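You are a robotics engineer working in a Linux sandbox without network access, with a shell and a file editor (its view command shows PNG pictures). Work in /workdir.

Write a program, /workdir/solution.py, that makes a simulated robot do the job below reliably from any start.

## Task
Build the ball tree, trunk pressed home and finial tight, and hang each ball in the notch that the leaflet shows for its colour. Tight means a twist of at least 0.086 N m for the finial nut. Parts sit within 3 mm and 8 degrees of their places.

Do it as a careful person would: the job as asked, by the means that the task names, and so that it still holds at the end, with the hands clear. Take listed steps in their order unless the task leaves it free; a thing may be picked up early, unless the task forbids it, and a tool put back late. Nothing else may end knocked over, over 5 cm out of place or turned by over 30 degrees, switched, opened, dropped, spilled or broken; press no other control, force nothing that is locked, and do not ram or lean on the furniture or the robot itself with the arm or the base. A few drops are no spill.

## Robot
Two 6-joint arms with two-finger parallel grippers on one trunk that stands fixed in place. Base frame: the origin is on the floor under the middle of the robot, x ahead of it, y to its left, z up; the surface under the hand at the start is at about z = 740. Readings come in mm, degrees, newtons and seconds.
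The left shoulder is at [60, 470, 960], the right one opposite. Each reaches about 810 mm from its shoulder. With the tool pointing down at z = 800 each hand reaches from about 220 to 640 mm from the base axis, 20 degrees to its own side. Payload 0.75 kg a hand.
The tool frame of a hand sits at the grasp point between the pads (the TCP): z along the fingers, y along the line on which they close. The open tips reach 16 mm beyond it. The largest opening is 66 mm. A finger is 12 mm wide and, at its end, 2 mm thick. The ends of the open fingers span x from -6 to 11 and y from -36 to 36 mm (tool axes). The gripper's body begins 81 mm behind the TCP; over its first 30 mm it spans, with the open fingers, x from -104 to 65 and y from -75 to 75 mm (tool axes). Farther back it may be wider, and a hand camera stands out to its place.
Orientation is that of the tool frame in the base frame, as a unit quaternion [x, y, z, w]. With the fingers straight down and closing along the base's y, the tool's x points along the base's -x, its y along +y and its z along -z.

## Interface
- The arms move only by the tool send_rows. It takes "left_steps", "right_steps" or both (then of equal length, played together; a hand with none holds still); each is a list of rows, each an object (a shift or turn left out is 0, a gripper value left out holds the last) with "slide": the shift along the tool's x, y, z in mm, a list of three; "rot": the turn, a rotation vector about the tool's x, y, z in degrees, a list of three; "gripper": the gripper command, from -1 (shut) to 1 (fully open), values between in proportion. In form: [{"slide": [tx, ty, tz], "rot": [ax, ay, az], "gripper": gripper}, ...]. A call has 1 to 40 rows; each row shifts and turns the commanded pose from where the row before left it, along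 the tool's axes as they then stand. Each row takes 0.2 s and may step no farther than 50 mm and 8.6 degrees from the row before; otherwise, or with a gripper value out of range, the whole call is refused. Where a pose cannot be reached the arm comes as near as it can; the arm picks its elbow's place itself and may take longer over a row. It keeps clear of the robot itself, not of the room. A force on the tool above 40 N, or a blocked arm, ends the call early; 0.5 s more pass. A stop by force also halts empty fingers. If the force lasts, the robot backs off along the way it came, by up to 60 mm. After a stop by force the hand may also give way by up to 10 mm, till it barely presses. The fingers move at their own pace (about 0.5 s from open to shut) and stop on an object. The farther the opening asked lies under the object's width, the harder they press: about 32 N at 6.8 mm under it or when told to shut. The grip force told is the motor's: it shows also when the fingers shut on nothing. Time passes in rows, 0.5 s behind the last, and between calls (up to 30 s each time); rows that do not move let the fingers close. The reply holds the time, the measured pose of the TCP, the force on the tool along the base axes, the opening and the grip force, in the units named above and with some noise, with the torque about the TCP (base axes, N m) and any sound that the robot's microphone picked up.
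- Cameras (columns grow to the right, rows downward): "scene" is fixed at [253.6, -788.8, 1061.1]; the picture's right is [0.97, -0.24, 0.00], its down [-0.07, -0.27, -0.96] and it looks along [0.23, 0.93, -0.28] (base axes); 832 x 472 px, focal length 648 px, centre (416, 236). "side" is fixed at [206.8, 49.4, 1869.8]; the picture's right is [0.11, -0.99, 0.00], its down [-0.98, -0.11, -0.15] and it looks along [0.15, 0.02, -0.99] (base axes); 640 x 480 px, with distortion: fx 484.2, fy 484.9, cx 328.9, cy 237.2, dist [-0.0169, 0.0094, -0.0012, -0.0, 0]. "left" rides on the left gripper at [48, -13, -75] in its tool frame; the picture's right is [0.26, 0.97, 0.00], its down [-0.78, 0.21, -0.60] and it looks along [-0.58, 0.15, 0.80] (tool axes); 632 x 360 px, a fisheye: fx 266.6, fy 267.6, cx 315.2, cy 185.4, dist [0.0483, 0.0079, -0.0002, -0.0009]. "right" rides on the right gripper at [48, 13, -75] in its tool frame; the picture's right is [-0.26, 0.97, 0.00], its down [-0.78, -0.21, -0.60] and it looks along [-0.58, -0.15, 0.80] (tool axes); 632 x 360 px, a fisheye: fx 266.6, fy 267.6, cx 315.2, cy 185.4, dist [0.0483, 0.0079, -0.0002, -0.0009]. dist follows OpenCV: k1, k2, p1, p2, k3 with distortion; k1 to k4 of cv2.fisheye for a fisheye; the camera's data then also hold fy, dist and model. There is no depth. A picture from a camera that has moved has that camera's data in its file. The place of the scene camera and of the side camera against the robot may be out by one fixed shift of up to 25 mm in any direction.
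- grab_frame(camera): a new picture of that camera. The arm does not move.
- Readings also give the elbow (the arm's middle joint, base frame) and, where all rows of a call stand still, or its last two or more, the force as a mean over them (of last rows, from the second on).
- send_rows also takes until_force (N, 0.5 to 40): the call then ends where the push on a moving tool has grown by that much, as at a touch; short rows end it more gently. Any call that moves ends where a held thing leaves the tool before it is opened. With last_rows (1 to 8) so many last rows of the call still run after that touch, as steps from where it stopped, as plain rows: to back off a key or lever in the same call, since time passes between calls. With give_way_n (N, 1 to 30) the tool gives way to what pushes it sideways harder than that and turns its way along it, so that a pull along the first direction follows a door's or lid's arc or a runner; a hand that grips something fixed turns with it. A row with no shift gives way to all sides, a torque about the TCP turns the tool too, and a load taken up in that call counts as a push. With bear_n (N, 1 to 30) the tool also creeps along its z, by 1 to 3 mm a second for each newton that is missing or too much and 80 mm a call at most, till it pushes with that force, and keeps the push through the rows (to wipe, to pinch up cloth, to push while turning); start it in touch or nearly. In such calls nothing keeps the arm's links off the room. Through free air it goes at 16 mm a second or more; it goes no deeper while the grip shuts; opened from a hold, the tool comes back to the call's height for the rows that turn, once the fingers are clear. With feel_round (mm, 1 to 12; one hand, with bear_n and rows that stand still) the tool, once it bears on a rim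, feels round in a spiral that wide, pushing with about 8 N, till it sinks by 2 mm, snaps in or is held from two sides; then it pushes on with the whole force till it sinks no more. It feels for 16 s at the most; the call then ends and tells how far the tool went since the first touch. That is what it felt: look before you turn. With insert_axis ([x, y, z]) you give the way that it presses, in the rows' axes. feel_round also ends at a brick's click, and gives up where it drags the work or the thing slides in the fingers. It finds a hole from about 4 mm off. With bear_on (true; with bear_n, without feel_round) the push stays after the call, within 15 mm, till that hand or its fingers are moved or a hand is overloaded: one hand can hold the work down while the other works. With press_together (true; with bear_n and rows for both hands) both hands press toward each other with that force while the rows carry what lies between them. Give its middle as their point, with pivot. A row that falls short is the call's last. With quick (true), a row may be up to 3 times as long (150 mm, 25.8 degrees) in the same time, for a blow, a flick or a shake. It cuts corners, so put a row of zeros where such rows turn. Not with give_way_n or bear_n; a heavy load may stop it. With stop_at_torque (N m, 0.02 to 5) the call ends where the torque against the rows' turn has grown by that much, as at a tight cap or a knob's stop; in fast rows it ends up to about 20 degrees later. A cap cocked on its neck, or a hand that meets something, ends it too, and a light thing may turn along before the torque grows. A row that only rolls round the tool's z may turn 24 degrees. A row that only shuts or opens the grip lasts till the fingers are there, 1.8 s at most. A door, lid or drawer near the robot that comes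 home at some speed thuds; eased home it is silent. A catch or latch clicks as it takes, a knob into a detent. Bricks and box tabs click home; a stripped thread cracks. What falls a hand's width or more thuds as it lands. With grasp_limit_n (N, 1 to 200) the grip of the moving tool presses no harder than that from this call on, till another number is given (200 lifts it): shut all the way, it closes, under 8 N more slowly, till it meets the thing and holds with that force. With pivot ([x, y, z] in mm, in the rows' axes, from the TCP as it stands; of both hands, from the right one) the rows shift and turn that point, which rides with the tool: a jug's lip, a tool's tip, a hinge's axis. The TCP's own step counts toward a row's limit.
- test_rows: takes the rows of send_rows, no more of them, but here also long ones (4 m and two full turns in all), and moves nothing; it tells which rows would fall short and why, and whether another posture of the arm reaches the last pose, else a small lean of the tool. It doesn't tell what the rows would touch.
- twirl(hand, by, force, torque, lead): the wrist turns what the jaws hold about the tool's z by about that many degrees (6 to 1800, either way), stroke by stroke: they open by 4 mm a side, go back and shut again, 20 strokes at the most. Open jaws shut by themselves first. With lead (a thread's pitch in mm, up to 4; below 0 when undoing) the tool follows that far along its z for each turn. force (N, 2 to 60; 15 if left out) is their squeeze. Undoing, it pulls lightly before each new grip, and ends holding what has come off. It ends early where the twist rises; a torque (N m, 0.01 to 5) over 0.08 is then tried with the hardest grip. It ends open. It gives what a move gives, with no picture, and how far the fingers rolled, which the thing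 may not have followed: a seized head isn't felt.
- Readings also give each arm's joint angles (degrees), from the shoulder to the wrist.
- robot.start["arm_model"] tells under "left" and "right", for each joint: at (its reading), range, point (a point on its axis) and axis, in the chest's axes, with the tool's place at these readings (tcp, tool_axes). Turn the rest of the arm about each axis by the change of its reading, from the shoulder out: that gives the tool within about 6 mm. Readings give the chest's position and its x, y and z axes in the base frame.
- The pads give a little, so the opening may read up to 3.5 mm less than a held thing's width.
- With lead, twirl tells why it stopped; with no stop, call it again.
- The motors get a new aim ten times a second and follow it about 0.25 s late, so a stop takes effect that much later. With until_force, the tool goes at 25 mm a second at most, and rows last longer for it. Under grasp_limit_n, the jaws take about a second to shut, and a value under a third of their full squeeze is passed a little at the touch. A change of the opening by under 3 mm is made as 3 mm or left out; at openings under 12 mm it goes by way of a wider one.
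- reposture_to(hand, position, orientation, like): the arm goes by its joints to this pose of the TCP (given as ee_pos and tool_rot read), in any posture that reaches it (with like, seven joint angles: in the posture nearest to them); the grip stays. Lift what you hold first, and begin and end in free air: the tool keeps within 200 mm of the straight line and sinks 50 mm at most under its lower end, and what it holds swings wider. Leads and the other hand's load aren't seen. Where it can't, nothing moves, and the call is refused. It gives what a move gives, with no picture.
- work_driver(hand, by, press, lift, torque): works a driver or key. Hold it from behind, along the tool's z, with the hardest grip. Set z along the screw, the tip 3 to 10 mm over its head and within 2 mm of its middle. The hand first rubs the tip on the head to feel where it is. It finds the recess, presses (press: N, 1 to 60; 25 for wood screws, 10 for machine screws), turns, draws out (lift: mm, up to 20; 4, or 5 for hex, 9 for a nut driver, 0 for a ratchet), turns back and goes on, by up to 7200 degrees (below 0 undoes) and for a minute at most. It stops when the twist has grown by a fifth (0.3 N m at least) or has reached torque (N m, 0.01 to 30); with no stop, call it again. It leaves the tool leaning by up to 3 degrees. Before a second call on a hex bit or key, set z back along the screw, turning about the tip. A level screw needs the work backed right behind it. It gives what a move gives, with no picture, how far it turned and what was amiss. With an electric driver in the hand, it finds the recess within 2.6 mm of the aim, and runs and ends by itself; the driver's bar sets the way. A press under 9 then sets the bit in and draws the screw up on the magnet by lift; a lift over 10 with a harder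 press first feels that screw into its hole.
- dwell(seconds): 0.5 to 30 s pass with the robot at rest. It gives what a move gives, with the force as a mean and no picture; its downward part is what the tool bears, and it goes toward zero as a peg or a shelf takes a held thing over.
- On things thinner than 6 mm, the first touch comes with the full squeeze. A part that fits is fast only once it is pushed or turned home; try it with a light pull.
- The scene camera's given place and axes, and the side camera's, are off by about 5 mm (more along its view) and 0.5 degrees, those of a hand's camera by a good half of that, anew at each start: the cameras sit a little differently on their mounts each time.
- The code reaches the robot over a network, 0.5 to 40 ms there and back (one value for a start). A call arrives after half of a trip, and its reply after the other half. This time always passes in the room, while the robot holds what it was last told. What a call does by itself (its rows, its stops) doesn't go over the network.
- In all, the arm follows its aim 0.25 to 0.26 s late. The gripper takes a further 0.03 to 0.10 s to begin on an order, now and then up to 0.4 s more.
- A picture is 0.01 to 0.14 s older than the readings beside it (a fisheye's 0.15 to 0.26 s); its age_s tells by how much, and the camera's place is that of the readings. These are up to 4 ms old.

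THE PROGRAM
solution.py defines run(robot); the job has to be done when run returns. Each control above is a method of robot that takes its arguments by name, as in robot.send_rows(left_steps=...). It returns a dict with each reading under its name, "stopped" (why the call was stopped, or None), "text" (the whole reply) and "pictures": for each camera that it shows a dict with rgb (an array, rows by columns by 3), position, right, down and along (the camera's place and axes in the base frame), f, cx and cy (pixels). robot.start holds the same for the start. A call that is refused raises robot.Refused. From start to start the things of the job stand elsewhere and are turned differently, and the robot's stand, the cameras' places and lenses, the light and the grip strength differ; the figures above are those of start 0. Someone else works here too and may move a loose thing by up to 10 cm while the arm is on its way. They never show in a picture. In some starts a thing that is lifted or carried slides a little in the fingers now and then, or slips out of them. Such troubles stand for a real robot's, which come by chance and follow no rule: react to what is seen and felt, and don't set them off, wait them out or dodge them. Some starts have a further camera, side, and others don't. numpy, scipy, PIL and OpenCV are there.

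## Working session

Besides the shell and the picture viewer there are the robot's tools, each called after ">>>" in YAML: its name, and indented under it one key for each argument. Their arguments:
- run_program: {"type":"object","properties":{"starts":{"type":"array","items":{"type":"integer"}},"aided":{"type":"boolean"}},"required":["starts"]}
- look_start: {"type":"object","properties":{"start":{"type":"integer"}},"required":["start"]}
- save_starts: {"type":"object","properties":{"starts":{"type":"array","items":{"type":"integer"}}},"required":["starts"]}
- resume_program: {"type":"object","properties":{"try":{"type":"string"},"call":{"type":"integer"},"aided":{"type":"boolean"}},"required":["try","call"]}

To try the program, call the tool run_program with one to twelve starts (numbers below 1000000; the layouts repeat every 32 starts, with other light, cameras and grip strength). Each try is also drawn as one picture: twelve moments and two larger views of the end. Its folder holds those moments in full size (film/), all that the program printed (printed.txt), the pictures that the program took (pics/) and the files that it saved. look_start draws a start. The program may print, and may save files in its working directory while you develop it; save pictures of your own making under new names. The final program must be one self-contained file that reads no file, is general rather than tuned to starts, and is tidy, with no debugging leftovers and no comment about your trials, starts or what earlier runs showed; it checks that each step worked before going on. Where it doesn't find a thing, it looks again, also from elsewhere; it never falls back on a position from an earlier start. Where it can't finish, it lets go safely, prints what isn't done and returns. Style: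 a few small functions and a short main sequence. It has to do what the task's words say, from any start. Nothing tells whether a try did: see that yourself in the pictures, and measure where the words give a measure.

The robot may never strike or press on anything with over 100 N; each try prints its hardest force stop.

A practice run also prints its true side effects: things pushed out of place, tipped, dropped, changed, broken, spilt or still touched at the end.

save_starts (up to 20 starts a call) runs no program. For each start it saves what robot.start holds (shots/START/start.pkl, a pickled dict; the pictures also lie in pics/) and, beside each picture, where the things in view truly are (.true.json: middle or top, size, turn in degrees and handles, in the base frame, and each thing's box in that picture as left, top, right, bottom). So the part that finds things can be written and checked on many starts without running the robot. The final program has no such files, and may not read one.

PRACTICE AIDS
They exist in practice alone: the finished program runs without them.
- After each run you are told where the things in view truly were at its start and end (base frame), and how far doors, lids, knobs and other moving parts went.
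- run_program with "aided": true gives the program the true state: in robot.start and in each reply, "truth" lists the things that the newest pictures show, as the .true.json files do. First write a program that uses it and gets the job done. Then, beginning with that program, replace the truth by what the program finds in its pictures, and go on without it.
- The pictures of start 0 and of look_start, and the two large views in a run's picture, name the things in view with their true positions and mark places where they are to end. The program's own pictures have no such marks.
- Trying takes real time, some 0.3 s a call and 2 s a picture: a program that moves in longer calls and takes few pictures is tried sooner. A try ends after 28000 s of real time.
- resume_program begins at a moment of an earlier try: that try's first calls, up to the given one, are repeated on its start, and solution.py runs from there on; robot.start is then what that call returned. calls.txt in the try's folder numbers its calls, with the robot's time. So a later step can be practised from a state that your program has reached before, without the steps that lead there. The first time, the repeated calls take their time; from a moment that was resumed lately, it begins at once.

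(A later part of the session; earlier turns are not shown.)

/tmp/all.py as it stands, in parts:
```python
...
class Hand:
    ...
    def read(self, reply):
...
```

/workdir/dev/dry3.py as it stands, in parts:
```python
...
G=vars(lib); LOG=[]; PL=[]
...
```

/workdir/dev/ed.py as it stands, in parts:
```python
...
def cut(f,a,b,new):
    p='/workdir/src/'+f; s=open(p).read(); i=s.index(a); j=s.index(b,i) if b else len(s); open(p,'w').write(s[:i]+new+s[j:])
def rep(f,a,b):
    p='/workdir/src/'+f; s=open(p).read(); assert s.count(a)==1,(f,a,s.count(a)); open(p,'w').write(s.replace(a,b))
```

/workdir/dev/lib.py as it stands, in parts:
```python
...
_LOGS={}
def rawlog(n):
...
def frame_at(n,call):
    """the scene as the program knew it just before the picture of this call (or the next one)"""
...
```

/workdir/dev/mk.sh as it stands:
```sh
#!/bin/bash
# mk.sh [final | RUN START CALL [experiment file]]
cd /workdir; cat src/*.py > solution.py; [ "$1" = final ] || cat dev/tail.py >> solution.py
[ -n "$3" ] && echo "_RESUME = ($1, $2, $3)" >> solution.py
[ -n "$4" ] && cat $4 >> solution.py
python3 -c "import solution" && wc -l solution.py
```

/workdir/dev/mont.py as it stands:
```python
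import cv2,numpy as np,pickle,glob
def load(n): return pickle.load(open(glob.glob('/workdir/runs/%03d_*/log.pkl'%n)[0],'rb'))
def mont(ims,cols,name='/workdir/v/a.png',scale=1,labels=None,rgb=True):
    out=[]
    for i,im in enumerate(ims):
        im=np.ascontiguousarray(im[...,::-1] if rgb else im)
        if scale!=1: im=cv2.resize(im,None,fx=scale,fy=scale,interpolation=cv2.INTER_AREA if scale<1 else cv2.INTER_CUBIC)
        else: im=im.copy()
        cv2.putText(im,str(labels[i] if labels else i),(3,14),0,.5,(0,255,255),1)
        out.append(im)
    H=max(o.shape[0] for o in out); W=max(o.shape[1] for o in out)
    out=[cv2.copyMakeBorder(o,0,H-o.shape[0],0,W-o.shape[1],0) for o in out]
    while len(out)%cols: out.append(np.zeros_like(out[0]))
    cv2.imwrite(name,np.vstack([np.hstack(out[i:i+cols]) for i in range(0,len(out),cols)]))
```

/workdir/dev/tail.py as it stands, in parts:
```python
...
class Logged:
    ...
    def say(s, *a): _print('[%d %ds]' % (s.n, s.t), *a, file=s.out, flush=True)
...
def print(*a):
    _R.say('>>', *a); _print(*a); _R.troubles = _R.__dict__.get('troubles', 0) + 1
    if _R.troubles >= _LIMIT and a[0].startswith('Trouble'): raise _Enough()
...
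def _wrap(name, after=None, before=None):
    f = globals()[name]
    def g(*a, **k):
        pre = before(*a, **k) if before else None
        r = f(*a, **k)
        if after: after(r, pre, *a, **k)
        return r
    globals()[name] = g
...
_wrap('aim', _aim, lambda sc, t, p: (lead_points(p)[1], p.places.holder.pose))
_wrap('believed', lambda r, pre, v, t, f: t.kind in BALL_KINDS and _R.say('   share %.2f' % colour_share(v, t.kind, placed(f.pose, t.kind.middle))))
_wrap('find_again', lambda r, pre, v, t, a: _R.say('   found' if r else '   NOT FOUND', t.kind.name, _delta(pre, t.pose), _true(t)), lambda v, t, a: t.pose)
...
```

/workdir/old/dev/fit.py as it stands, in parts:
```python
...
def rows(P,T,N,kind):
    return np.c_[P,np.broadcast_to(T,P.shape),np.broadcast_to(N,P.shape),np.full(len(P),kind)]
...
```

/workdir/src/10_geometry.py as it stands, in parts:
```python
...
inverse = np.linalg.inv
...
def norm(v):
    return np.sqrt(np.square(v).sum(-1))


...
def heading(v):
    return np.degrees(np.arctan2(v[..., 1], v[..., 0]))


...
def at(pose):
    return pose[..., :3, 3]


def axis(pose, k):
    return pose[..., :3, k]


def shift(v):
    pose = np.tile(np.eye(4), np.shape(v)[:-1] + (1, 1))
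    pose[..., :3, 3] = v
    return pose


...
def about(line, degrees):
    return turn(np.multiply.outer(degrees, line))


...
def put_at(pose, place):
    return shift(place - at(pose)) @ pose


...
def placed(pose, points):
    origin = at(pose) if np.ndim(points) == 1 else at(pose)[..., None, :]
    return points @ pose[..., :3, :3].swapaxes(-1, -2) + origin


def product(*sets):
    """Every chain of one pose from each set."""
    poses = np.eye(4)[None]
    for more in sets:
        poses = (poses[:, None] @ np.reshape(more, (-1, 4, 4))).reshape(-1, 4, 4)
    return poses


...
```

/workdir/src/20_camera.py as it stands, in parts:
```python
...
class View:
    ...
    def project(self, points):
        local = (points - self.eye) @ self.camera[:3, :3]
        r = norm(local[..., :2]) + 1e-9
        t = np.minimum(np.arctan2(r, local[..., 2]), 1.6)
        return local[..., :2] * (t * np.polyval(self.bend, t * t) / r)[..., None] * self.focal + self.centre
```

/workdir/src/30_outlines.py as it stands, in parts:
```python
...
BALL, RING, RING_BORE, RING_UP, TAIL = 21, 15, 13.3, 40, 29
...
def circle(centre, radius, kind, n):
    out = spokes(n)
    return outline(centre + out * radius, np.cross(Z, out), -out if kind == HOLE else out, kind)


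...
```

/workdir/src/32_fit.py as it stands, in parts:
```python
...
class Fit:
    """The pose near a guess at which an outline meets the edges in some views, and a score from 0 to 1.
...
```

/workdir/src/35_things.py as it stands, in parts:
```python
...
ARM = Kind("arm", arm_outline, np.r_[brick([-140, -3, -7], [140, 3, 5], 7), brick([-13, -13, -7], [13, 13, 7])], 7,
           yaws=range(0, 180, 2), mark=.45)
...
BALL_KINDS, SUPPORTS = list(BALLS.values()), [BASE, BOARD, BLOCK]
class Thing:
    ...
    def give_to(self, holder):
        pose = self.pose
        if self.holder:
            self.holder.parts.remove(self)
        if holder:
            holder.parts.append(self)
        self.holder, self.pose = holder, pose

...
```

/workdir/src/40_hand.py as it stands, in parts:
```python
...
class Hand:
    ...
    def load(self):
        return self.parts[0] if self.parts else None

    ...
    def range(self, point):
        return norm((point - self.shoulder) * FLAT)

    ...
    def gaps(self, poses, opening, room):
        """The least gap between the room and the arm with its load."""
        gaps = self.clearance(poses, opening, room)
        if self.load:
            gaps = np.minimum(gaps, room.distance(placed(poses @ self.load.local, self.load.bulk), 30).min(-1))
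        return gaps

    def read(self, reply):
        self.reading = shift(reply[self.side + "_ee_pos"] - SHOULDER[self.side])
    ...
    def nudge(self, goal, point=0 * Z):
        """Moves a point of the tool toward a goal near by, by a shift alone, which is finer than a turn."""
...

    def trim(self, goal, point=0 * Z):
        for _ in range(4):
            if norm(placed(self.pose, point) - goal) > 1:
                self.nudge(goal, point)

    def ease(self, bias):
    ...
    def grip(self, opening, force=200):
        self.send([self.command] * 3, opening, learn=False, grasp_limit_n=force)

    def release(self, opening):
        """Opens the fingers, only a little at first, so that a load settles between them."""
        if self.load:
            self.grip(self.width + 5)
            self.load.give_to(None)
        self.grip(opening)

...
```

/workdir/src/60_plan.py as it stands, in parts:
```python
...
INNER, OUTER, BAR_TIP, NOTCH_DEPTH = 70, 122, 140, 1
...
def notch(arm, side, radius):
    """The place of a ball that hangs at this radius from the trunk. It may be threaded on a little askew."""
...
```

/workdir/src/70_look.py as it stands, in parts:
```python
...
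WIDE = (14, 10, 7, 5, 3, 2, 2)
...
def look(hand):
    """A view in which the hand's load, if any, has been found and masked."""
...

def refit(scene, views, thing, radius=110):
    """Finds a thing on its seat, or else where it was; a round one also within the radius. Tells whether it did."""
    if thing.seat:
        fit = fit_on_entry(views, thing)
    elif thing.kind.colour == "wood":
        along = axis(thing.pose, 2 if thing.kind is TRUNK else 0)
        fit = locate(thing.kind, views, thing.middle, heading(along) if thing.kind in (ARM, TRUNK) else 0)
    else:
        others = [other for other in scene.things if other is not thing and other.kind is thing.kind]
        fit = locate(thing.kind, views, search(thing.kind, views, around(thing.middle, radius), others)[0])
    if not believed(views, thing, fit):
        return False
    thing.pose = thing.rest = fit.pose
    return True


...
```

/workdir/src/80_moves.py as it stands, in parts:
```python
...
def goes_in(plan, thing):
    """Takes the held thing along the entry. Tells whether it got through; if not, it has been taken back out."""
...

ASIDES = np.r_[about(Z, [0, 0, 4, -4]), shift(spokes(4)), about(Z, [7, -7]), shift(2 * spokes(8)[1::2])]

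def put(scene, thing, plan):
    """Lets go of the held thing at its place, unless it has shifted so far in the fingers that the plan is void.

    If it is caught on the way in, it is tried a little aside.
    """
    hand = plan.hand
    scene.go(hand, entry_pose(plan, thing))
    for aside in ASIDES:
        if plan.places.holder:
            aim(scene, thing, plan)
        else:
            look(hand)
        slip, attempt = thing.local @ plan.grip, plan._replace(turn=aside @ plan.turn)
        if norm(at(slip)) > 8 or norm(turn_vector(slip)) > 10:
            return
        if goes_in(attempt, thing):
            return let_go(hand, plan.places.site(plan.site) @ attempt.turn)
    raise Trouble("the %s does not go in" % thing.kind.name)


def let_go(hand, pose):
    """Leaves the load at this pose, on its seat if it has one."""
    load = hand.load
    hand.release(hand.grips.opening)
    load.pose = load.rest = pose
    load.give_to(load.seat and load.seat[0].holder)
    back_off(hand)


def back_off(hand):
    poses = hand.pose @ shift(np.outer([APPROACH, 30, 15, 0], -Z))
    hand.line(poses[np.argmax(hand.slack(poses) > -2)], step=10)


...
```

```bash
cd /workdir; rm -rf runs/040*/pics; cp -r src old/src_039b; python3 - <<'E'
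import sys; sys.path.insert(0,'dev')
from ed import *
rep('src/40_hand.py','''    def trim(self, goal, point=0 * Z):
        for _ in range(4):
            if norm(placed(self.pose, point) - goal) > 1:
                self.nudge(goal, point)
''','''    def trim(self, goal, point=0 * Z, strict=0 * Z):
        """Brings a point of the tool within a millimetre of a goal, and closer still along the strict direction."""
        for _ in range(7 if strict.any() else 4):
            miss = placed(self.pose, point) - goal
            if norm(miss) > 1 or abs(miss @ strict) > .2:
                self.nudge(goal, point)
''')
rep('src/40_hand.py','''        if self.load:
            self.grip(self.width + 5)
            self.load.give_to(None)
        self.grip(opening)
''','''        if self.load:
            self.grip(min(self.width + 5, opening))
            self.load.give_to(None)
        self.grip(opening)
''')
rep('src/70_look.py','''def refit(scene, views''','''def fit_in_notch(view, ball, site):
    """The best fit of a ball that has just been let go over this site."""
    top, yaw = site @ shift(Z * RING_BORE), heading(axis(inverse(site) @ ball.pose, 0))
    starts = product(top, about(X, [0, 3, -3, 6, -6]), about(Z, yaw), shift(-Z * RING_BORE))
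    return max((Fit([view], ball_outline, start, [1.5, 1, 1, 5, 1, 4], WIDE[2:], top) for start in starts),
               key=lambda fit: fit.score)


def refit(scene, views''')
rep('src/80_moves.py','''ASIDES = np.r_''','''def hang_plumb(hand, ball):
    """Lets the held ball down into its notch, and takes it up again until it is seen to hang plumb.

    The ring rolls on the bar but does not slide, so its top has to come down on the very middle of the bar.
    """
    site, ring = ball.seat[0].site(ball.seat[1]), at(ball.local)
    along, across = axis(site, 0), axis(site, 1)
    for again in range(5):
        if again:
            hand.trim(at(ball.pose), ring)
            hand.grip(0, hand.grips.force)
            ball.local = put_at(ball.local, ring)
            look(hand)
        to_top = RING_BORE * np.clip(axis(ball.pose, 2) @ across, -.12, .12)
        hand.trim(at(site) + 1.8 * Z - to_top * across, at(ball.local), across)
        aside = (at(ball.pose) - at(site)) @ across + to_top
        hand.release(hand.grips.opening)
        ball.give_to(hand)
        fit = fit_in_notch(hand.look(), ball, site)
        ball.pose, lean = fit.pose, axis(fit.pose, 2) @ across
        if fit.score < .4 or abs(lean) < .03 and abs((ball.middle - at(site)) @ along) < 1.5:
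            return
        site = shift((aside - RING_BORE * lean) * across) @ site


ASIDES = np.r_''')
rep('src/80_moves.py','''        if goes_in(attempt, thing):
''','''        if goes_in(attempt, thing):
            if thing.seat and thing.kind in BALL_KINDS:
                hang_plumb(hand, thing)
''')
rep('dev/tail.py','''_wrap('believed',''','''def _notch(r, pre, v, t, site):
    T = [u for u in _R.truth or [] if u['name'] == t.kind.name]; u = min(T, key=lambda u: norm(u['centre'] - placed(r.pose, -27 * Z)), default=None)
    rel = inverse(site) @ r.pose; held = inverse(site) @ t.pose
    _R.say('   notch %.2f held r%+.0f p%+.0f side%+.2f -> roll%+.1f pitch%+.1f yaw%+.0f along%+.1f side%+.2f dz%+.1f' % (r.score, *np.degrees(np.arcsin(axis(held, 2)[1::-1])), placed(held, Z * RING_BORE)[1], *np.degrees(np.arcsin(axis(rel, 2)[1::-1])), (heading(axis(rel, 0)) + 90) % 180 - 90, placed(rel, -Z * RING_UP)[0], at(rel)[1], at(rel)[2]), 't%d' % u['tilt'] if u else '')
_wrap('fit_in_notch', _notch)
_wrap('believed',''')
E
grep -n "\.release(" src/*.py; grep -n -A6 "^def product" src/10_geometry.py; awk 'length>120' src/*.py; dev/mk.sh 39 60 850
```

```text
src/80_moves.py:135:    hand.release(hand.grips.opening)
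src/80_moves.py:173:            hand.release(max(hand.width, 44))
src/90_job.py:25:    hand.release(PRESS_GRIPS.opening)
94:def product(*sets):
95-    """Every chain of one pose from each set."""
96-    poses = np.eye(4)[None]
97-    for more in sets:
98-        poses = (poses[:, None] @ np.reshape(more, (-1, 4, 4))).reshape(-1, 4, 4)
99-    return poses
100-
2283 solution.py
Traceback (most recent call last):
  File "<stdin>", line 3, in <module>
  File "/workdir/dev/ed.py", line 6, in rep
    p='/workdir/src/'+f; s=open(p).read(); assert s.count(a)==1,(f,a,s.count(a)); open(p,'w').write(s.replace(a,b))
                           ~~~~^^^
FileNotFoundError: [Errno 2] No such file or directory: '/workdir/src/src/40_hand.py'
```

>>> resume_program:
  try: "039_start60"
  call: 850
  aided: true

```text
start 60: the program ran to its end; ended at 2187 s after 578 calls; force stops 0; side effects: none; picture: runs/041_start60/film.png
truly, at the start (base frame, mm): tree base middle [346.0, 209.0, 754.0], turned 4.0 degrees; notched arm middle [444.0, 346.0, 747.0], turned -5.0 degrees; green bead middle [376.0, 480.0, 756.0], turned -171.0 degrees; red ball middle [264.0, 75.0, 782.0], turned 177.0 degrees; red ball middle [414.0, 74.0, 782.0], turned -18.0 degrees; cream ball middle [342.0, 24.0, 782.0], turned 105.0 degrees; cream ball middle [435.0, -1.0, 782.0], turned -125.0 degrees; notched arm middle [383.0, 415.0, 747.0], turned 0.0 degrees; green bead middle [253.0, 498.0, 756.0], turned 89.0 degrees; blue ball middle [461.0, -242.0, 782.0], turned 0.0 degrees; blue ball middle [566.0, -146.0, 782.0], turned 65.0 degrees; yellow ball middle [627.0, 188.0, 782.0], turned -87.0 degrees; yellow ball middle [528.0, 82.0, 782.0], turned -22.0 degrees; tree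 trunk middle [525.0, 493.0, 856.0], turned -89.0 degrees; finial nut middle [450.0, 615.0, 753.0], turned 11.0 degrees; ball board middle [370.0, -110.0, 750.0], turned -90.0 degrees
truly, at the end (base frame, mm): tree base middle [439.0, 308.0, 754.0], turned 34.0 degrees; notched arm middle [439.0, 308.0, 871.0], turned 33.0 degrees; green bead middle [439.0, 308.0, 894.0], turned 122.0 degrees; red ball middle [498.0, 344.0, 833.0], turned -146.0 degrees; red ball middle [379.0, 272.0, 833.0], turned 32.0 degrees; cream ball middle [540.0, 374.0, 833.0], turned -147.0 degrees; cream ball middle [335.0, 244.0, 833.0], turned 33.0 degrees; notched arm middle [439.0, 309.0, 917.0], turned -59.0 degrees; green bead middle [439.0, 308.0, 940.0], turned 31.0 degrees; blue ball middle [477.0, 249.0, 879.0], turned 122.0 degrees; blue ball middle [404.0, 369.0, 879.0], turned 122.0 degrees; yellow ball middle [376.0, 415.0, 879.0], turned -58.0 degrees; yellow ball middle [502.0, 206.0, 879.0], turned -58.0 degrees; tree trunk middle [439.0, 308.0, 858.0], turned -147.0 degrees; finial nut middle [439.0, 308.0, 973.0], turned 66.0 degrees; trunk block middle [524.0, 493.0, 753.0], turned -89.0 degrees
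The tree is built and all balls hang.
```

```bash
cd /workdir; rm -rf runs/041*/pics; python3 - <<'E'
import sys; sys.path.insert(0,'dev')
from ed import *
rep('40_hand.py','''    def trim(self, goal, point=0 * Z):
        for _ in range(4):
            if norm(placed(self.pose, point) - goal) > 1:
                self.nudge(goal, point)
''','''    def trim(self, goal, point=0 * Z, strict=0 * Z):
        """Brings a point of the tool within a millimetre of a goal, and closer still along the strict direction."""
        for _ in range(7 if strict.any() else 4):
            miss = placed(self.pose, point) - goal
            if norm(miss) > 1 or abs(miss @ strict) > .2:
                self.nudge(goal, point)
''')
rep('40_hand.py','''        if self.load:
            self.grip(self.width + 5)
            self.load.give_to(None)
        self.grip(opening)
''','''        if self.load:
            self.grip(min(self.width + 5, opening))
            self.load.give_to(None)
        self.grip(opening)
''')
rep('70_look.py','''def refit(scene, views''','''def fit_in_notch(view, ball, site):
    """The best fit of a ball that has just been let go over this site."""
    top, yaw = site @ shift(Z * RING_BORE), heading(axis(inverse(site) @ ball.pose, 0))
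    starts = product(top, about(X, [0, 3, -3, 6, -6]), about(Z, yaw), shift(-Z * RING_BORE))
    return max((Fit([view], ball_outline, start, [1.5, 1, 1, 5, 1, 4], WIDE[2:], top) for start in starts),
               key=lambda fit: fit.score)


def refit(scene, views''')
rep('80_moves.py','''ASIDES = np.r_''','''def hang_plumb(hand, ball):
    """Lets the held ball down into its notch, and takes it up again until it is seen to hang plumb.

    The ring rolls on the bar but does not slide, so its top has to come down on the very middle of the bar.
    """
    site, ring = ball.seat[0].site(ball.seat[1]), at(ball.local)
    along, across = axis(site, 0), axis(site, 1)
    for again in range(5):
        if again:
            hand.trim(at(ball.pose), ring)
            hand.grip(0, hand.grips.force)
            ball.local = put_at(ball.local, ring)
            look(hand)
        to_top = RING_BORE * np.clip(axis(ball.pose, 2) @ across, -.12, .12)
        hand.trim(at(site) + 1.8 * Z - to_top * across, at(ball.local), across)
        aside = (at(ball.pose) - at(site)) @ across + to_top
        hand.release(hand.grips.opening)
        ball.give_to(hand)
        fit = fit_in_notch(hand.look(), ball, site)
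        ball.pose, lean = fit.pose, axis(fit.pose, 2) @ across
        if fit.score < .4 or abs(lean) < .03 and abs((ball.middle - at(site)) @ along) < 1.5:
            return
        site = shift((aside - RING_BORE * lean) * across) @ site


ASIDES = np.r_''')
rep('80_moves.py','''        if goes_in(attempt, thing):
''','''        if goes_in(attempt, thing):
            if thing.seat and thing.kind in BALL_KINDS:
                hang_plumb(hand, thing)
''')
rep('../dev/tail.py','''_wrap('believed',''','''def _notch(r, pre, v, t, site):
    T = [u for u in _R.truth or [] if u['name'] == t.kind.name]; u = min(T, key=lambda u: norm(u['centre'] - placed(r.pose, -27 * Z)), default=None)
    rel = inverse(site) @ r.pose; held = inverse(site) @ t.pose
    _R.say('   notch %.2f held r%+.0f p%+.0f side%+.2f -> roll%+.1f pitch%+.1f yaw%+.0f along%+.1f side%+.2f dz%+.1f' % (r.score, *np.degrees(np.arcsin(axis(held, 2)[1::-1])), placed(held, Z * RING_BORE)[1], *np.degrees(np.arcsin(axis(rel, 2)[1::-1])), (heading(axis(rel, 0)) + 90) % 180 - 90, placed(rel, -Z * RING_UP)[0], at(rel)[1], at(rel)[2]), 't%d' % u['tilt'] if u else '')
_wrap('fit_in_notch', _notch)
_wrap('believed',''')
E
awk 'length>120' src/*.py; dev/mk.sh 39 60 850; grep -c hang_plumb solution.py
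```

```text
2325 solution.py
2
```

```bash
cd /workdir; cat dev/dry3.py | head -70; python3 - <<'E'
import sys; sys.path.insert(0,'/workdir/dev')
from lib import *
for c in (914,939,964,993,1009,1110,1234):
    sc,v=frame_at((40,60),c)
    ball=min([t for t in sc.things if t.kind in BALL_KINDS],key=lambda t:norm(at(t.pose)-at(v.tool)))
    sites=[notch(a,s,INNER).site(0) for a in sc.things if a.kind is ARM for s in (0,180)]
    site=min(sites,key=lambda s:norm(at(s)-at(ball.pose))); t=time.time()
    f=fit_in_notch(v,ball,site); print(v.n,round(f.score,2),np.degrees(axis(f.pose,2)@axis(site,1)).round(1),placed(inverse(site),at(f.pose)),round(time.time()-t,2))
E
```

```text
"""kinematic dry run: the whole job with an ideal robot and no perception"""
import sys; sys.path.insert(0,'/workdir/dev')
from dry import *
import dry,lib
G=vars(lib); LOG=[]; PL=[]
PIC=START['pictures']['left']
def track(h,path,opening=None):
    s=np.minimum(path-JOINT_LOW,JOINT_HIGH-path).min()
    if s<-3.1: LOG.append('LIMIT%.0f'%s)
    h.q=path[-1].copy(); h.width=h.width if opening is None else opening
def nudge(h,goal,point=0*Z): h.q=h.joints(shift(goal-placed(h.pose,point))@h.pose)
def grip(h,opening,force=200): h.width=opening or h.want
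def hlook(h):
    v=View(PIC,h); v.hidden=np.zeros((360,632),np.float32); return v
Hand.track,Hand.nudge,Hand.grip,Hand.look=track,nudge,grip,hlook; Hand.ease=lambda h,b:None
_take=take
def take2(sc,t,h,g,grip): h.want=g.width; _take(sc,t,h,g,grip)
def refit2(sc,views,t,radius=0):
    if t.seat and t.kind in BALL_KINDS: t.pose=t.seat[0].site(t.seat[1])
    elif t.kind in BALL_KINDS and t.tilt<30: t.pose=t.kind.posed(t.middle,about(Z,heading(axis(t.pose,0))))
    t.rest=t.pose; return True
def press(sc):
    h=take_in_place(sc,sc.base,PRESS_GRIPS); h.release(36); back_off(h); return True
def tight(sc,nut,tw):
    h=take_in_place(sc,nut,NUT_TOP_GRIPS); h.release(44); back_off(h); return True
_pick=pick
def pick2(sc,t,p):
    k='' if p.places.keeps and p.places.holder is not sc.block else 'H' if p.places.holder else 'T'
    a,b=lean(t.pose@p.grip),lean(p.places.site(p.site)@p.turn@p.grip)
    if t.kind is BASE: k+='q%d'%min(p.hand.joints(t.pose@p.grip)[2],p.hand.joints(p.places.site(p.site)@p.turn@p.grip)[2])
    if p.places.holder and p.places.holder.kind is ARM and p.places.costs[0,np.argmin(norm((p.places.turns-p.turn).reshape(-1,16)))]>12: k+='~%d/%d'%((heading(axis(p.turn,0))+90)%180-90,abs(np.degrees(np.arcsin(p.turn[1,2]))))
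    if k or max(a,b)>61 or V: LOG.append('%s%s%d>%d%s'%(t.kind.name[:2],p.hand.side[0].upper(),a,b,k))
    _pick(sc,t,p)
_judge=Hand.judge; N=[0]
def judge(h,*a): N[0]+=1; w=_judge(h,*a); N.append(w); return w
Hand.judge=judge; _travel=Hand.travel
def travel(h,*a,**k):
    N[:]=[0]; _travel(h,*a,**k); b=min(N[1:],key=lambda w:w.worst+.1*w.total)
    if b.worst>3 or N[0]>60: LOG.append('way%.0f/%d'%(b.worst,N[0]))
Hand.travel=travel
def aim2(sc,t,p):
    if len(peeks(sc,p.hand,entry_pose(p,t),lead_points(p)[1:2]))<3: LOG.append('peek')
G.update(take=take2,refit_load=lambda v,h:None,sight=lambda v,t:True,find_again=lambda *a:True,refit=refit2,press_home=press,tighten=tight,pick=pick2,aim=aim2,
         colour_share=lambda *a:1,print=lambda s:LOG.append('<%s>'%s[9:]),look_again=lambda sc:setattr(sc,'stale',False))
_mr=make_room
def mr(sc,t): LOG.append('ROOM'); _mr(sc,t)
G.update(make_room=mr)
V='V' in sys.argv
for s in eval(sys.argv[1]):
    sc=fake(s,int(os.environ.get('SEED',0))); sc.trunk.seat=socket(sc.block),0; sc.stale=sc.troubled=False; LOG.clear(); t0=time.time()
    for t in sc.things:
        if not t.holder: t.pose=t.rest=shift(X*float(os.environ.get('DX',0)))@t.pose
    for h in sc.hands: h.park(sc.room()); h.force=0*Z
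    try: fetch_far_balls(sc); LOG.append("|"); hang_balls(sc,*build_tree(sc)); stand_down(sc)
    except Trouble as e: LOG.append('FAILED %s'%e); PL.append(plot(sc,None))
    print(s,' '.join(LOG),'%.0fs'%(time.time()-t0),flush=True)
if PL: mont(PL[:6],2,scale=.6,rgb=False)
914 0.61 -0.6 [-0.6 -0.4  0.4] 0.06
939 0.6 1.1 [ 0.1 -0.6  0.1] 0.05
964 0.58 3.6 [-0.4 -0.5 -0.1] 0.05
993 0.54 4.1 [-0.4 -0.5  0.2] 0.05
1009 0.55 -3.4 [0.1 0.2 0.3] 0.05
1110 0.56 -1.9 [ 0.6 -0.1  0.2] 0.05
1234 0.74 1.6 [-0.2 -0.4 -0.2] 0.05
```

```bash
cd /workdir; python3 - <<'E'
import sys; sys.path.insert(0,'/workdir/dev')
from lib import *
for c,tr in zip((914,924,939,953,964,976,993,1009,1022,1041,1110,1123,1234),(1,0,2,-2,4,2,5,-5,-2,2,-2,-1,1)):
    sc,v=frame_at((40,60),c)
    ball=min([t for t in sc.things if t.kind in BALL_KINDS],key=lambda t:norm(at(t.pose)-at(v.tool)))
    sites=[notch(a,s,INNER).site(0) for a in sc.things if a.kind is ARM for s in (0,180)]
    site=min(sites,key=lambda s:norm(at(s)-at(ball.pose))); o=[]
    for rolls,reach,sp in (([0,3,-3,6,-6],WIDE[2:],[1.5,1,1,5,1,4]),(range(-6,7,2),WIDE[3:],[1.5,1,1,5,1,4]),(np.arange(-6,7,1.5),WIDE[4:],[1.5,1,1,5,1,4]),(np.arange(-6,7,1.5),(4,3,2,2),[1.5,.5,.5,5,.5,4])):
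        top, yaw = site @ shift(Z * RING_BORE), heading(axis(inverse(site) @ ball.pose, 0))
        starts = product(top, about(X, rolls), about(Z, yaw), shift(-Z * RING_BORE))
        f=max((Fit([v], ball_outline, s, sp, reach, top) for s in starts), key=lambda fit: fit.score)
        o.append('%.2f %+.1f a%+.1f'%(f.score,np.degrees(axis(f.pose,2)@axis(site,1)),placed(inverse(site),placed(f.pose,-Z*RING_UP))[0]))
    print(v.n,tr,' | '.join(o))
E
```

```text
914 1 0.61 -0.6 a-0.9 | 0.60 -0.6 a-0.9 | 0.61 -0.6 a-0.9 | 0.62 -0.5 a-0.9
924 0 0.64 -0.5 a+0.0 | 0.64 -0.5 a+0.0 | 0.64 -0.5 a+0.0 | 0.61 -0.3 a+0.0
939 2 0.60 +1.1 a+0.7 | 0.60 +1.1 a+0.7 | 0.60 +1.1 a+0.7 | 0.63 +1.2 a+0.6
953 -2 0.60 +0.8 a-0.0 | 0.60 +0.8 a-0.0 | 0.60 +0.8 a-0.0 | 0.60 +1.0 a-0.0
964 4 0.58 +3.6 a+0.1 | 0.58 +3.6 a+0.1 | 0.58 +3.7 a+0.1 | 0.59 +3.5 a+0.1
976 2 0.58 +1.0 a+1.9 | 0.41 +2.1 a+1.8 | 0.39 +0.9 a+1.9 | 0.58 +1.1 a+1.9
993 5 0.54 +4.1 a+0.2 | 0.54 +4.1 a+0.2 | 0.52 +3.8 a+0.2 | 0.52 +3.7 a+0.2
1009 -5 0.55 -3.4 a-0.3 | 0.56 -4.0 a-0.3 | 0.54 -3.3 a-0.3 | 0.54 -3.1 a-0.2
1022 -2 0.59 -2.6 a-0.5 | 0.61 -2.1 a-0.5 | 0.58 -1.6 a-0.5 | 0.58 -1.6 a-0.5
1041 2 0.62 +1.6 a+0.4 | 0.61 +1.5 a+0.4 | 0.57 +1.1 a+0.4 | 0.60 +1.5 a+0.4
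1110 -2 0.56 -1.9 a+1.2 | 0.56 -1.8 a+1.1 | 0.56 -1.9 a+1.2 | 0.58 -1.6 a+1.2
1123 -1 0.56 -0.9 a+0.6 | 0.56 -0.9 a+0.6 | 0.56 -0.9 a+0.6 | 0.57 -0.9 a+0.6
1234 1 0.74 +1.6 a-0.4 | 0.73 +1.6 a-0.4 | 0.73 +1.6 a-0.4 | 0.73 +1.6 a-0.4
```

```bash
cd /workdir; python3 - <<'E'
import sys; sys.path.insert(0,'/workdir/dev')
from lib import *
ims=[]
for c in (924,953,1009,1041,1110,1234):
    sc,v=frame_at((40,60),c)
    ball=min([t for t in sc.things if t.kind in BALL_KINDS],key=lambda t:norm(at(t.pose)-at(v.tool)))
    sites=[notch(a,s,INNER).site(0) for a in sc.things if a.kind is ARM for s in (0,180)]
    site=min(sites,key=lambda s:norm(at(s)-at(ball.pose)))
    f=fit_in_notch(v,ball,site); S=4
    im=cv2.resize(v.pic['rgb'],None,fx=S,fy=S,interpolation=cv2.INTER_CUBIC)
    uv=v.project(placed(f.pose,f.rows[:,:3]))
    for u,g in zip(uv,f.good): cv2.circle(im,tuple(np.round((u+.5)*S-.5).astype(int).tolist()),1,(0,255,0) if g>.5 else (255,0,255),-1)
    m=(uv.mean(0)*S).astype(int); ims.append(im[max(m[1]-300,0):m[1]+300,m[0]-280:m[0]+280])
mont(ims,3)
E
```

```text
(no output)
```

View /workdir/v/a.png

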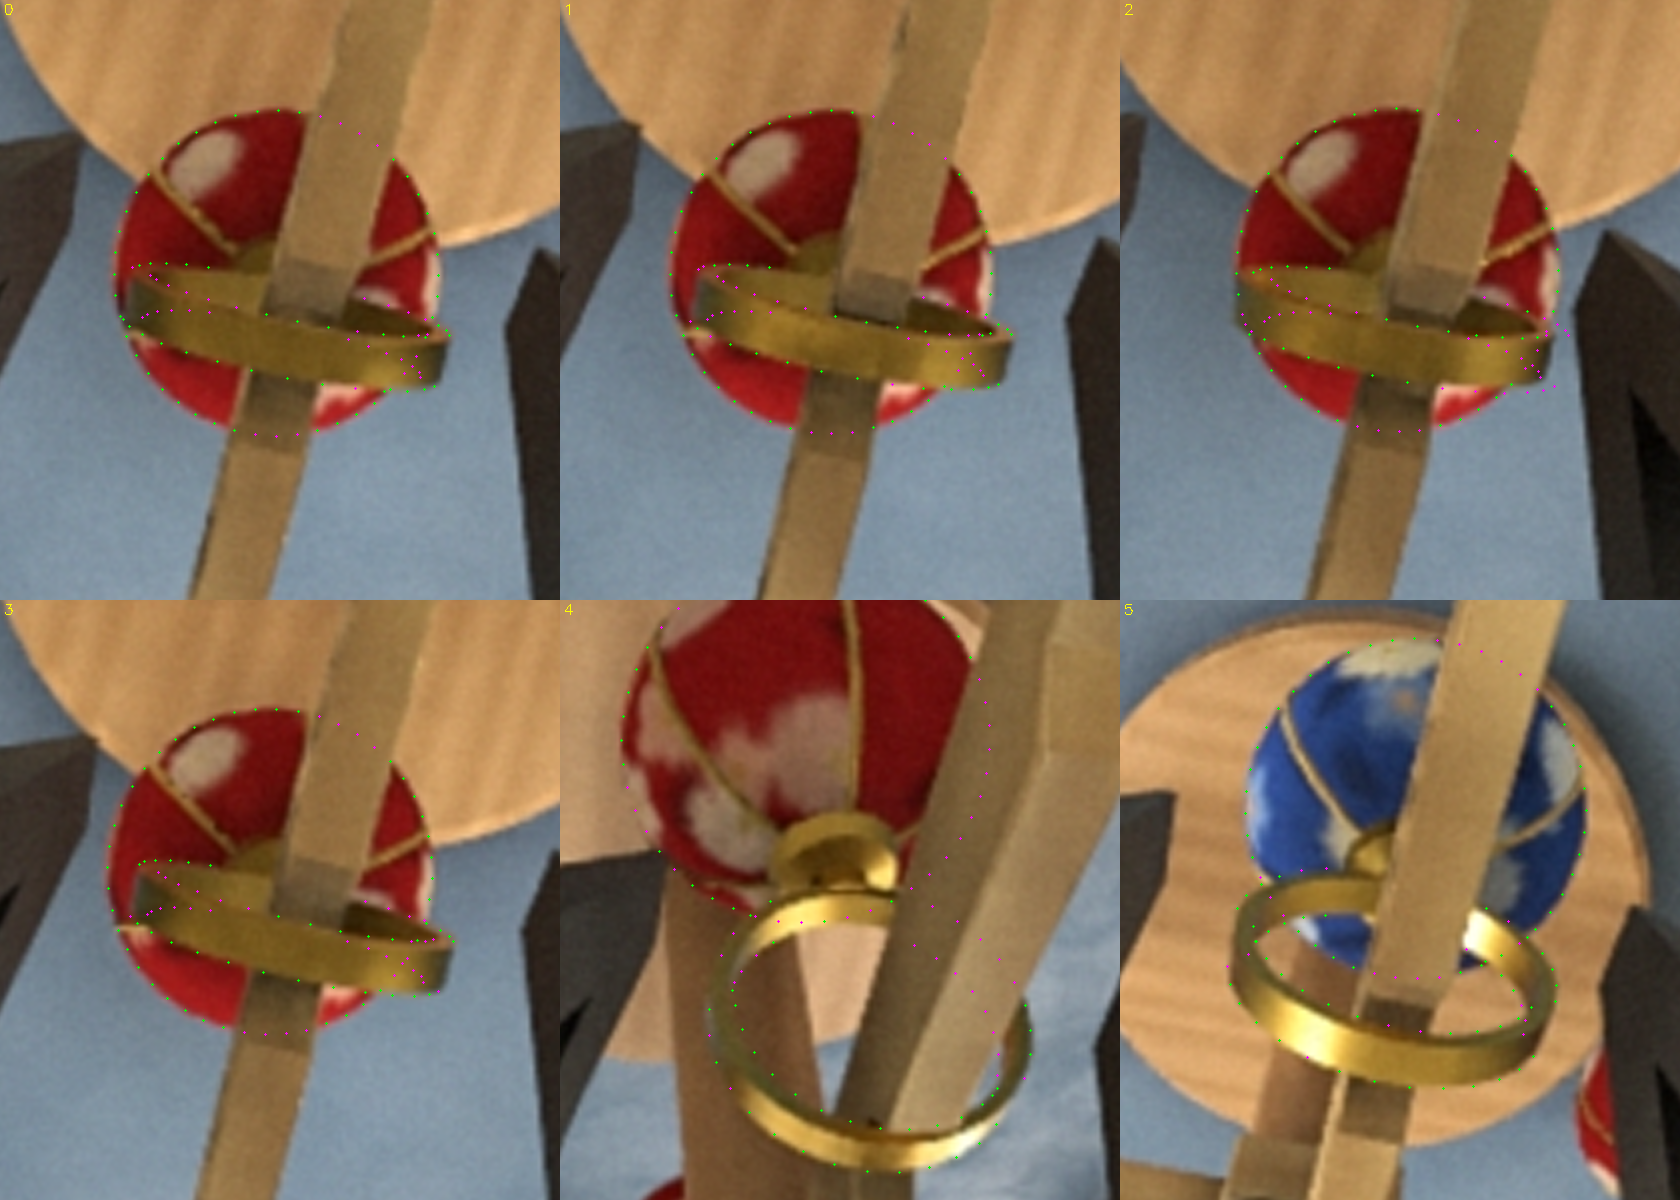

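```bash
cd /workdir; python3 - <<'E'
import sys; sys.path.insert(0,'/workdir/dev')
from lib import *
for c,tr in zip((914,924,939,953,964,976,993,1009,1022,1041,1110,1123,1234),(1,0,2,-2,4,2,5,-5,-2,2,-2,-1,1)):
    sc,v=frame_at((40,60),c)
    ball=min([t for t in sc.things if t.kind in BALL_KINDS],key=lambda t:norm(at(t.pose)-at(v.tool)))
    sites=[notch(a,s,INNER).site(0) for a in sc.things if a.kind is ARM for s in (0,180)]
    site=min(sites,key=lambda s:norm(at(s)-at(ball.pose))); o=[]
    aside=placed(inverse(site)@ball.pose,Z*RING_BORE)[1]
    for rolls,reach,sp in (([0,3,-3,6,-6],WIDE[2:],[1.5,.02,1,5,1,4]),([0,4,-4],WIDE[2:],[1.5,.05,1,5,1,4]),([0,4,-4],WIDE[2:],[1.5,.1,.5,5,.5,4])):
        top, yaw = site @ shift([0,aside,RING_BORE]), heading(axis(inverse(site) @ ball.pose, 0))
        starts = product(top, about(X, rolls), about(Z, yaw), shift(-Z * RING_BORE))
        f=max((Fit([v], ball_outline, s, sp, reach, top) for s in starts), key=lambda fit: fit.score)
        o.append('%.2f %+.1f a%+.1f'%(f.score,np.degrees(axis(f.pose,2)@axis(site,1)),placed(inverse(site),placed(f.pose,-Z*RING_UP))[0]))
    print(v.n,tr,'%.2f'%aside,' | '.join(o))
E
```

```text
914 1 0.45 0.57 +0.5 a-0.9 | 0.58 +0.4 a-0.9 | 0.58 +0.4 a-0.9
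924 0 -0.37 0.59 -0.2 a+0.0 | 0.60 -0.2 a+0.0 | 0.61 -0.3 a+0.0
939 2 0.02 0.62 +1.6 a+0.7 | 0.61 +1.5 a+0.7 | 0.61 +1.5 a+0.7
953 -2 -1.81 0.56 -0.7 a-0.0 | 0.57 -0.7 a+0.0 | 0.56 -0.7 a+0.0
964 4 0.72 0.59 +4.0 a+0.1 | 0.59 +4.0 a+0.1 | 0.58 +4.0 a+0.1
976 2 -1.31 0.52 +0.2 a+1.9 | 0.51 +0.2 a+1.9 | 0.52 +0.2 a+1.9
993 5 1.60 0.54 +5.3 a+0.2 | 0.54 +5.3 a+0.2 | 0.52 +5.3 a+0.2
1009 -5 -3.09 0.57 -6.1 a-0.3 | 0.55 -6.1 a-0.3 | 0.57 -6.1 a-0.2
1022 -2 -0.66 0.60 -2.1 a-0.5 | 0.60 -2.1 a-0.5 | 0.60 -2.1 a-0.5
1041 2 -1.11 0.53 +0.4 a+0.4 | 0.53 +0.4 a+0.4 | 0.54 +0.5 a+0.4
1110 -2 -0.04 0.55 -1.3 a+1.3 | 0.55 -1.3 a+1.3 | 0.57 -1.4 a+1.2
1123 -1 0.56 0.57 -0.3 a+0.8 | 0.56 -0.3 a+0.9 | 0.55 -0.3 a+0.8
1234 1 -0.16 0.72 +1.4 a-0.4 | 0.72 +1.5 a-0.4 | 0.72 +1.5 a-0.4
```

```bash
cd /workdir; python3 - <<'E'
import sys; sys.path.insert(0,'/workdir/dev')
from lib import *
import lib
for s in (33,34,54,59,60,61,63):
    L=rawlog((39,s)); lib._LOGS.clear(); last={}
    for name,k,r in L:
        if name=='note' and 'state' in k:
            st=k['state']
            for i,(kn,ho,loc,_) in enumerate(st['things']):
                if 'ball' in kn and isinstance(ho,str) and st['hands'][ho=='right']['grips']==['RING_GRIPS']: last[i]=(ho[0],at(loc)[1])
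    print(s,' '.join('%s%+.2f'%v for v in last.values()))
E
```

```text
33 l+0.06 l+0.19 l-0.01 l+0.16 l+0.35 l+0.09 l+0.23 l+0.03
34 l+0.18 l+0.51 l+0.44 l+0.28 l+0.50 l+0.15 l+0.01 l+0.44
54 l+0.31 l-0.04 l+0.39 l-0.12 l-0.27 l-0.02 l-0.01 l+0.13
59 l-0.04 l+0.60 l+0.40 l+0.11 l-0.19 l-0.02 l+0.13 l+0.12
60 l+0.13 l+0.24 l+0.33 l+0.13 l+0.32 l+0.24 l+0.10 l+0.20
61 l+0.10 l+0.56 l+0.10 l+0.28 l+0.70 l-0.25 l+0.16 l+0.39
63 l+0.11 l+0.12 l+0.12 l+0.19 l-0.02 l+0.23 l+0.39 l+0.21
```

```bash
cd /workdir; python3 - <<'E'
import sys; sys.path.insert(0,'dev')
from ed import *
rep('40_hand.py','self.grip(min(self.width + 5, opening))','self.grip(self.width + 5)')
cut('70_look.py','def fit_in_notch','def refit(scene, views','''def fit_in_notch(view, ball, site):
    """The best fit of a ball whose ring has just been let down on this site."""
    top, yaw = site @ shift(Z * RING_BORE), heading(axis(inverse(site) @ ball.pose, 0))
    starts = product(top, about(X, [0, 3, -3, 6, -6]), about(Z, yaw), shift(-Z * RING_BORE))
    return max((Fit([view], ball_outline, start, [1.5, .05, 1, 5, 1, 4], WIDE[2:], top) for start in starts),
               key=lambda fit: fit.score)


''')
cut('80_moves.py','def hang_plumb','ASIDES = np.r_','''def hang_plumb(hand, ball):
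    """Lets the held ball down into its notch, and moves it over until it is seen to hang plumb.

    The ring rolls on the bar but does not slide, so its top has to come down on the very middle of the bar.
    """
    site, ring = ball.seat[0].site(ball.seat[1]), at(ball.local)
    along, across = axis(site, 0), axis(site, 1)
    for tries_left in (4, 3, 2, 1, 0):
        to_top = RING_BORE * np.clip(axis(ball.pose, 2) @ across, -.12, .12)
        hand.trim(at(site) + 1.8 * Z - to_top * across, at(ball.local), across)
        site = shift(((at(ball.pose) - at(site)) @ across + to_top) * across) @ site
        set_down(hand, ball.pose)
        fit = fit_in_notch(look(hand), ball, site)
        ball.pose, lean = fit.pose, axis(fit.pose, 2) @ across
        if not tries_left or fit.score < .4 or abs(lean) < .03 and abs((ball.middle - at(site)) @ along) < 1.5:
            return back_off(hand)
        site = shift(-RING_BORE * lean * across) @ site
        hand.trim(at(ball.pose), ring)
        hand.grip(0, hand.grips.force)
        ball.give_to(hand)


''')
rep('80_moves.py','''                hang_plumb(hand, thing)
''','''                return hang_plumb(hand, thing)
''')
rep('80_moves.py','''def let_go(hand, pose):
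    """Leaves the load at this pose, on its seat if it has one."""
''','''def set_down(hand, pose):
    """Leaves the load at this pose, on its seat if it has one."""
''')
rep('80_moves.py','''    load.give_to(load.seat and load.seat[0].holder)
    back_off(hand)
''','''    load.give_to(load.seat and load.seat[0].holder)


def let_go(hand, pose):
    set_down(hand, pose)
    back_off(hand)
''')
E
sed -n 85,160p src/80_moves.py; awk 'length>120' src/*.py; timeout 500 python3 dev/dry3.py "[28]"; dev/mk.sh
```

```text
        scene.stale = True
        raise Trouble("the %s is not where it was" % holder.kind.name)
    spread = [1.5, 1.5, .7, .1, .1, .3 if holder.kind is ARM else 4]
    fit = Fit(views, near_mouth, holder.pose, spread, WIDE[3:], shift(mouth))
    if fit.score > .37:
        holder.root.pose = fit.pose @ inverse(holder.pose) @ holder.root.pose


def goes_in(plan, thing):
    """Takes the held thing along the entry. Tells whether it got through; if not, it has been taken back out."""
    hand, points, lead = plan.hand, lead_points(plan), placed(thing.local, plan.places.lead)
    hand.line(entry_pose(plan, thing))
    hand.trim(points[0], lead)
    bias, thing.seat = hand.bias, (plan.places, plan.site) if plan.places.keeps else None
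    for k, pace in zip(range(1, len(points)), plan.places.paces):
        if hand.creep(points[k - 1], points[k], pace, lead) > plan.places.leeway:
            for k in range(k, 0, -1):
                hand.creep(points[k], points[k - 1], 9, lead)
            thing.seat = None
            return False
    hand.ease(bias)
    return True


def hang_plumb(hand, ball):
    """Lets the held ball down into its notch, and moves it over until it is seen to hang plumb.

    The ring rolls on the bar but does not slide, so its top has to come down on the very middle of the bar.
    """
    site, ring = ball.seat[0].site(ball.seat[1]), at(ball.local)
    along, across = axis(site, 0), axis(site, 1)
    for tries_left in (4, 3, 2, 1, 0):
        to_top = RING_BORE * np.clip(axis(ball.pose, 2) @ across, -.12, .12)
        hand.trim(at(site) + 1.8 * Z - to_top * across, at(ball.local), across)
        site = shift(((at(ball.pose) - at(site)) @ across + to_top) * across) @ site
        set_down(hand, ball.pose)
        fit = fit_in_notch(look(hand), ball, site)
        ball.pose, lean = fit.pose, axis(fit.pose, 2) @ across
        if not tries_left or fit.score < .4 or abs(lean) < .03 and abs((ball.middle - at(site)) @ along) < 1.5:
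            return back_off(hand)
        site = shift(-RING_BORE * lean * across) @ site
        hand.trim(at(ball.pose), ring)
        hand.grip(0, hand.grips.force)
        ball.give_to(hand)


ASIDES = np.r_[about(Z, [0, 0, 4, -4]), shift(spokes(4)), about(Z, [7, -7]), shift(2 * spokes(8)[1::2])]


def put(scene, thing, plan):
    """Lets go of the held thing at its place, unless it has shifted so far in the fingers that the plan is void.

    If it is caught on the way in, it is tried a little aside.
    """
    hand = plan.hand
    scene.go(hand, entry_pose(plan, thing))
    for aside in ASIDES:
        if plan.places.holder:
            aim(scene, thing, plan)
        else:
            look(hand)
        slip, attempt = thing.local @ plan.grip, plan._replace(turn=aside @ plan.turn)
        if norm(at(slip)) > 8 or norm(turn_vector(slip)) > 10:
            return
        if goes_in(attempt, thing):
            if thing.seat and thing.kind in BALL_KINDS:
                return hang_plumb(hand, thing)
            return let_go(hand, plan.places.site(plan.site) @ attempt.turn)
    raise Trouble("the %s does not go in" % thing.kind.name)


def set_down(hand, pose):
    """Leaves the load at this pose, on its seat if it has one."""
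    load = hand.load
    hand.release(hand.grips.opening)
    load.pose = load.rest = pose
2325 solution.py
Traceback (most recent call last):
  File "/workdir/dev/dry3.py", line 54, in <module>
    try: fetch_far_balls(sc); LOG.append("|"); hang_balls(sc,*build_tree(sc)); stand_down(sc)
                                               ~~~~~~~~~~^^^^^^^^^^^^^^^^^^^^
  File "/workdir/src/90_job.py", line 125, in hang_balls
    bring(scene, ball, *[place for kind, place in free if kind is ball.kind])
    ~~~~~^^^^^^^^^^^^^^^^^^^^^^^^^^^^^^^^^^^^^^^^^^^^^^^^^^^^^^^^^^^^^^^^^^^^
  File "/workdir/src/80_moves.py", line 333, in bring
    work_on(scene, thing, goals,
    ~~~~~~~^^^^^^^^^^^^^^^^^^^^^
            lambda: seated(thing) and thing.seat[0] in goals and askew(thing) < next(limits, np.inf))
            ^^^^^^^^^^^^^^^^^^^^^^^^^^^^^^^^^^^^^^^^^^^^^^^^^^^^^^^^^^^^^^^^^^^^^^^^^^^^^^^^^^^^^^^^^
  File "/workdir/src/80_moves.py", line 322, in work_on
    persist(scene, step)
    ~~~~~~~^^^^^^^^^^^^^
  File "/workdir/src/80_moves.py", line 216, in persist
    if step():
       ~~~~^^
  File "/workdir/src/80_moves.py", line 316, in step
    move_once(scene, thing, plan)
    ~~~~~~~~~^^^^^^^^^^^^^^^^^^^^
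  File "/workdir/src/80_moves.py", line 239, in move_once
    (put if thing.holder is plan.hand else pick)(scene, thing, plan)
    ~~~~~~~~~~~~~~~~~~~~~~~~~~~~~~~~~~~~~~~~~~~~^^^^^^^^^^^^^^^^^^^^
  File "/workdir/src/80_moves.py", line 151, in put
    return hang_plumb(hand, thing)
  File "/workdir/src/80_moves.py", line 121, in hang_plumb
    fit = fit_in_notch(look(hand), ball, site)
  File "/workdir/src/70_look.py", line 132, in fit_in_notch
    return max((Fit([view], ball_outline, start, [1.5, .05, 1, 5, 1, 4], WIDE[2:], top) for start in starts),
               key=lambda fit: fit.score)
  File "/workdir/src/70_look.py", line 132, in <genexpr>
    return max((Fit([view], ball_outline, start, [1.5, .05, 1, 5, 1, 4], WIDE[2:], top) for start in starts),
                ~~~^^^^^^^^^^^^^^^^^^^^^^^^^^^^^^^^^^^^^^^^^^^^^^^^^^^^^^^^^^^^^^^^^^^^
  File "/workdir/src/32_fit.py", line 42, in __init__
    slope, error, weight, seen = map(np.concatenate, zip(*[self.measure(v, shape, reach) for v in views]))
                                                           ~~~~~~~~~~~~^^^^^^^^^^^^^^^^^
  File "/workdir/src/32_fit.py", line 58, in measure
    normal, found, weight, seen = find_edges(view, rows, reach)
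                                  ~~~~~~~~~~^^^^^^^^^^^^^^^^^^^
  File "/workdir/src/32_fit.py", line 16, in find_edges
    profile = sum(sample(view.channels, line + tangent[:, None] * k) for k in (-1, 0, 1)) / 3
              ~~~^^^^^^^^^^^^^^^^^^^^^^^^^^^^^^^^^^^^^^^^^^^^^^^^^^^^^^^^^^^^^^^^^^^^^^^^
  File "/workdir/src/32_fit.py", line 16, in <genexpr>
    profile = sum(sample(view.channels, line + tangent[:, None] * k) for k in (-1, 0, 1)) / 3
                         ^^^^^^^^^^^^^
    val = self.func(instance)
  File "/workdir/src/20_camera.py", line 31, in channels
    return np.dstack([self.smoothed() @ CHANNELS.T, self.colour("brass", .8)])
                                                    ~~~~~~~~~~~^^^^^^^^^^^^^
  File "/workdir/src/20_camera.py", line 62, in colour
    return cv2.GaussianBlur(self.masks[name] / np.float32(255), (0, 0), blur)
                            ^^^^^^^^^^
    val = self.func(instance)
  File "/workdir/src/20_camera.py", line 49, in masks
    warm, green, light = np.moveaxis(self.tones - self.hand.table_tones, 2, 0)
                                     ~~~~~~~~~~~^~~~~~~~~~~~~~~~~~~~~~~
TypeError: unsupported operand type(s) for -: 'float' and 'NoneType'
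```

```bash
cd /workdir; python3 - <<'E'
s=open('dev/dry3.py').read()
s=s.replace("_mr=make_room\n","""class _F:
    n=0
    def __init__(s,v,b,site): _F.n+=1; s.score=1; s.pose=site@about(X,3*(_F.n%2))@about(Z,heading(axis(inverse(site)@b.pose,0)))
G.update(fit_in_notch=_F)
_mr=make_room
""")
open('dev/dry3.py','w').write(s)
E
timeout 500 python3 dev/dry3.py "[28]" 2>&1 | tail -5; dev/mk.sh
```

```text
28 | baL0>0Tq96 baL0>0Tq91 fiL30>51T fiL0>15T blR16>16T blR16>16T 34s
2325 solution.py
```

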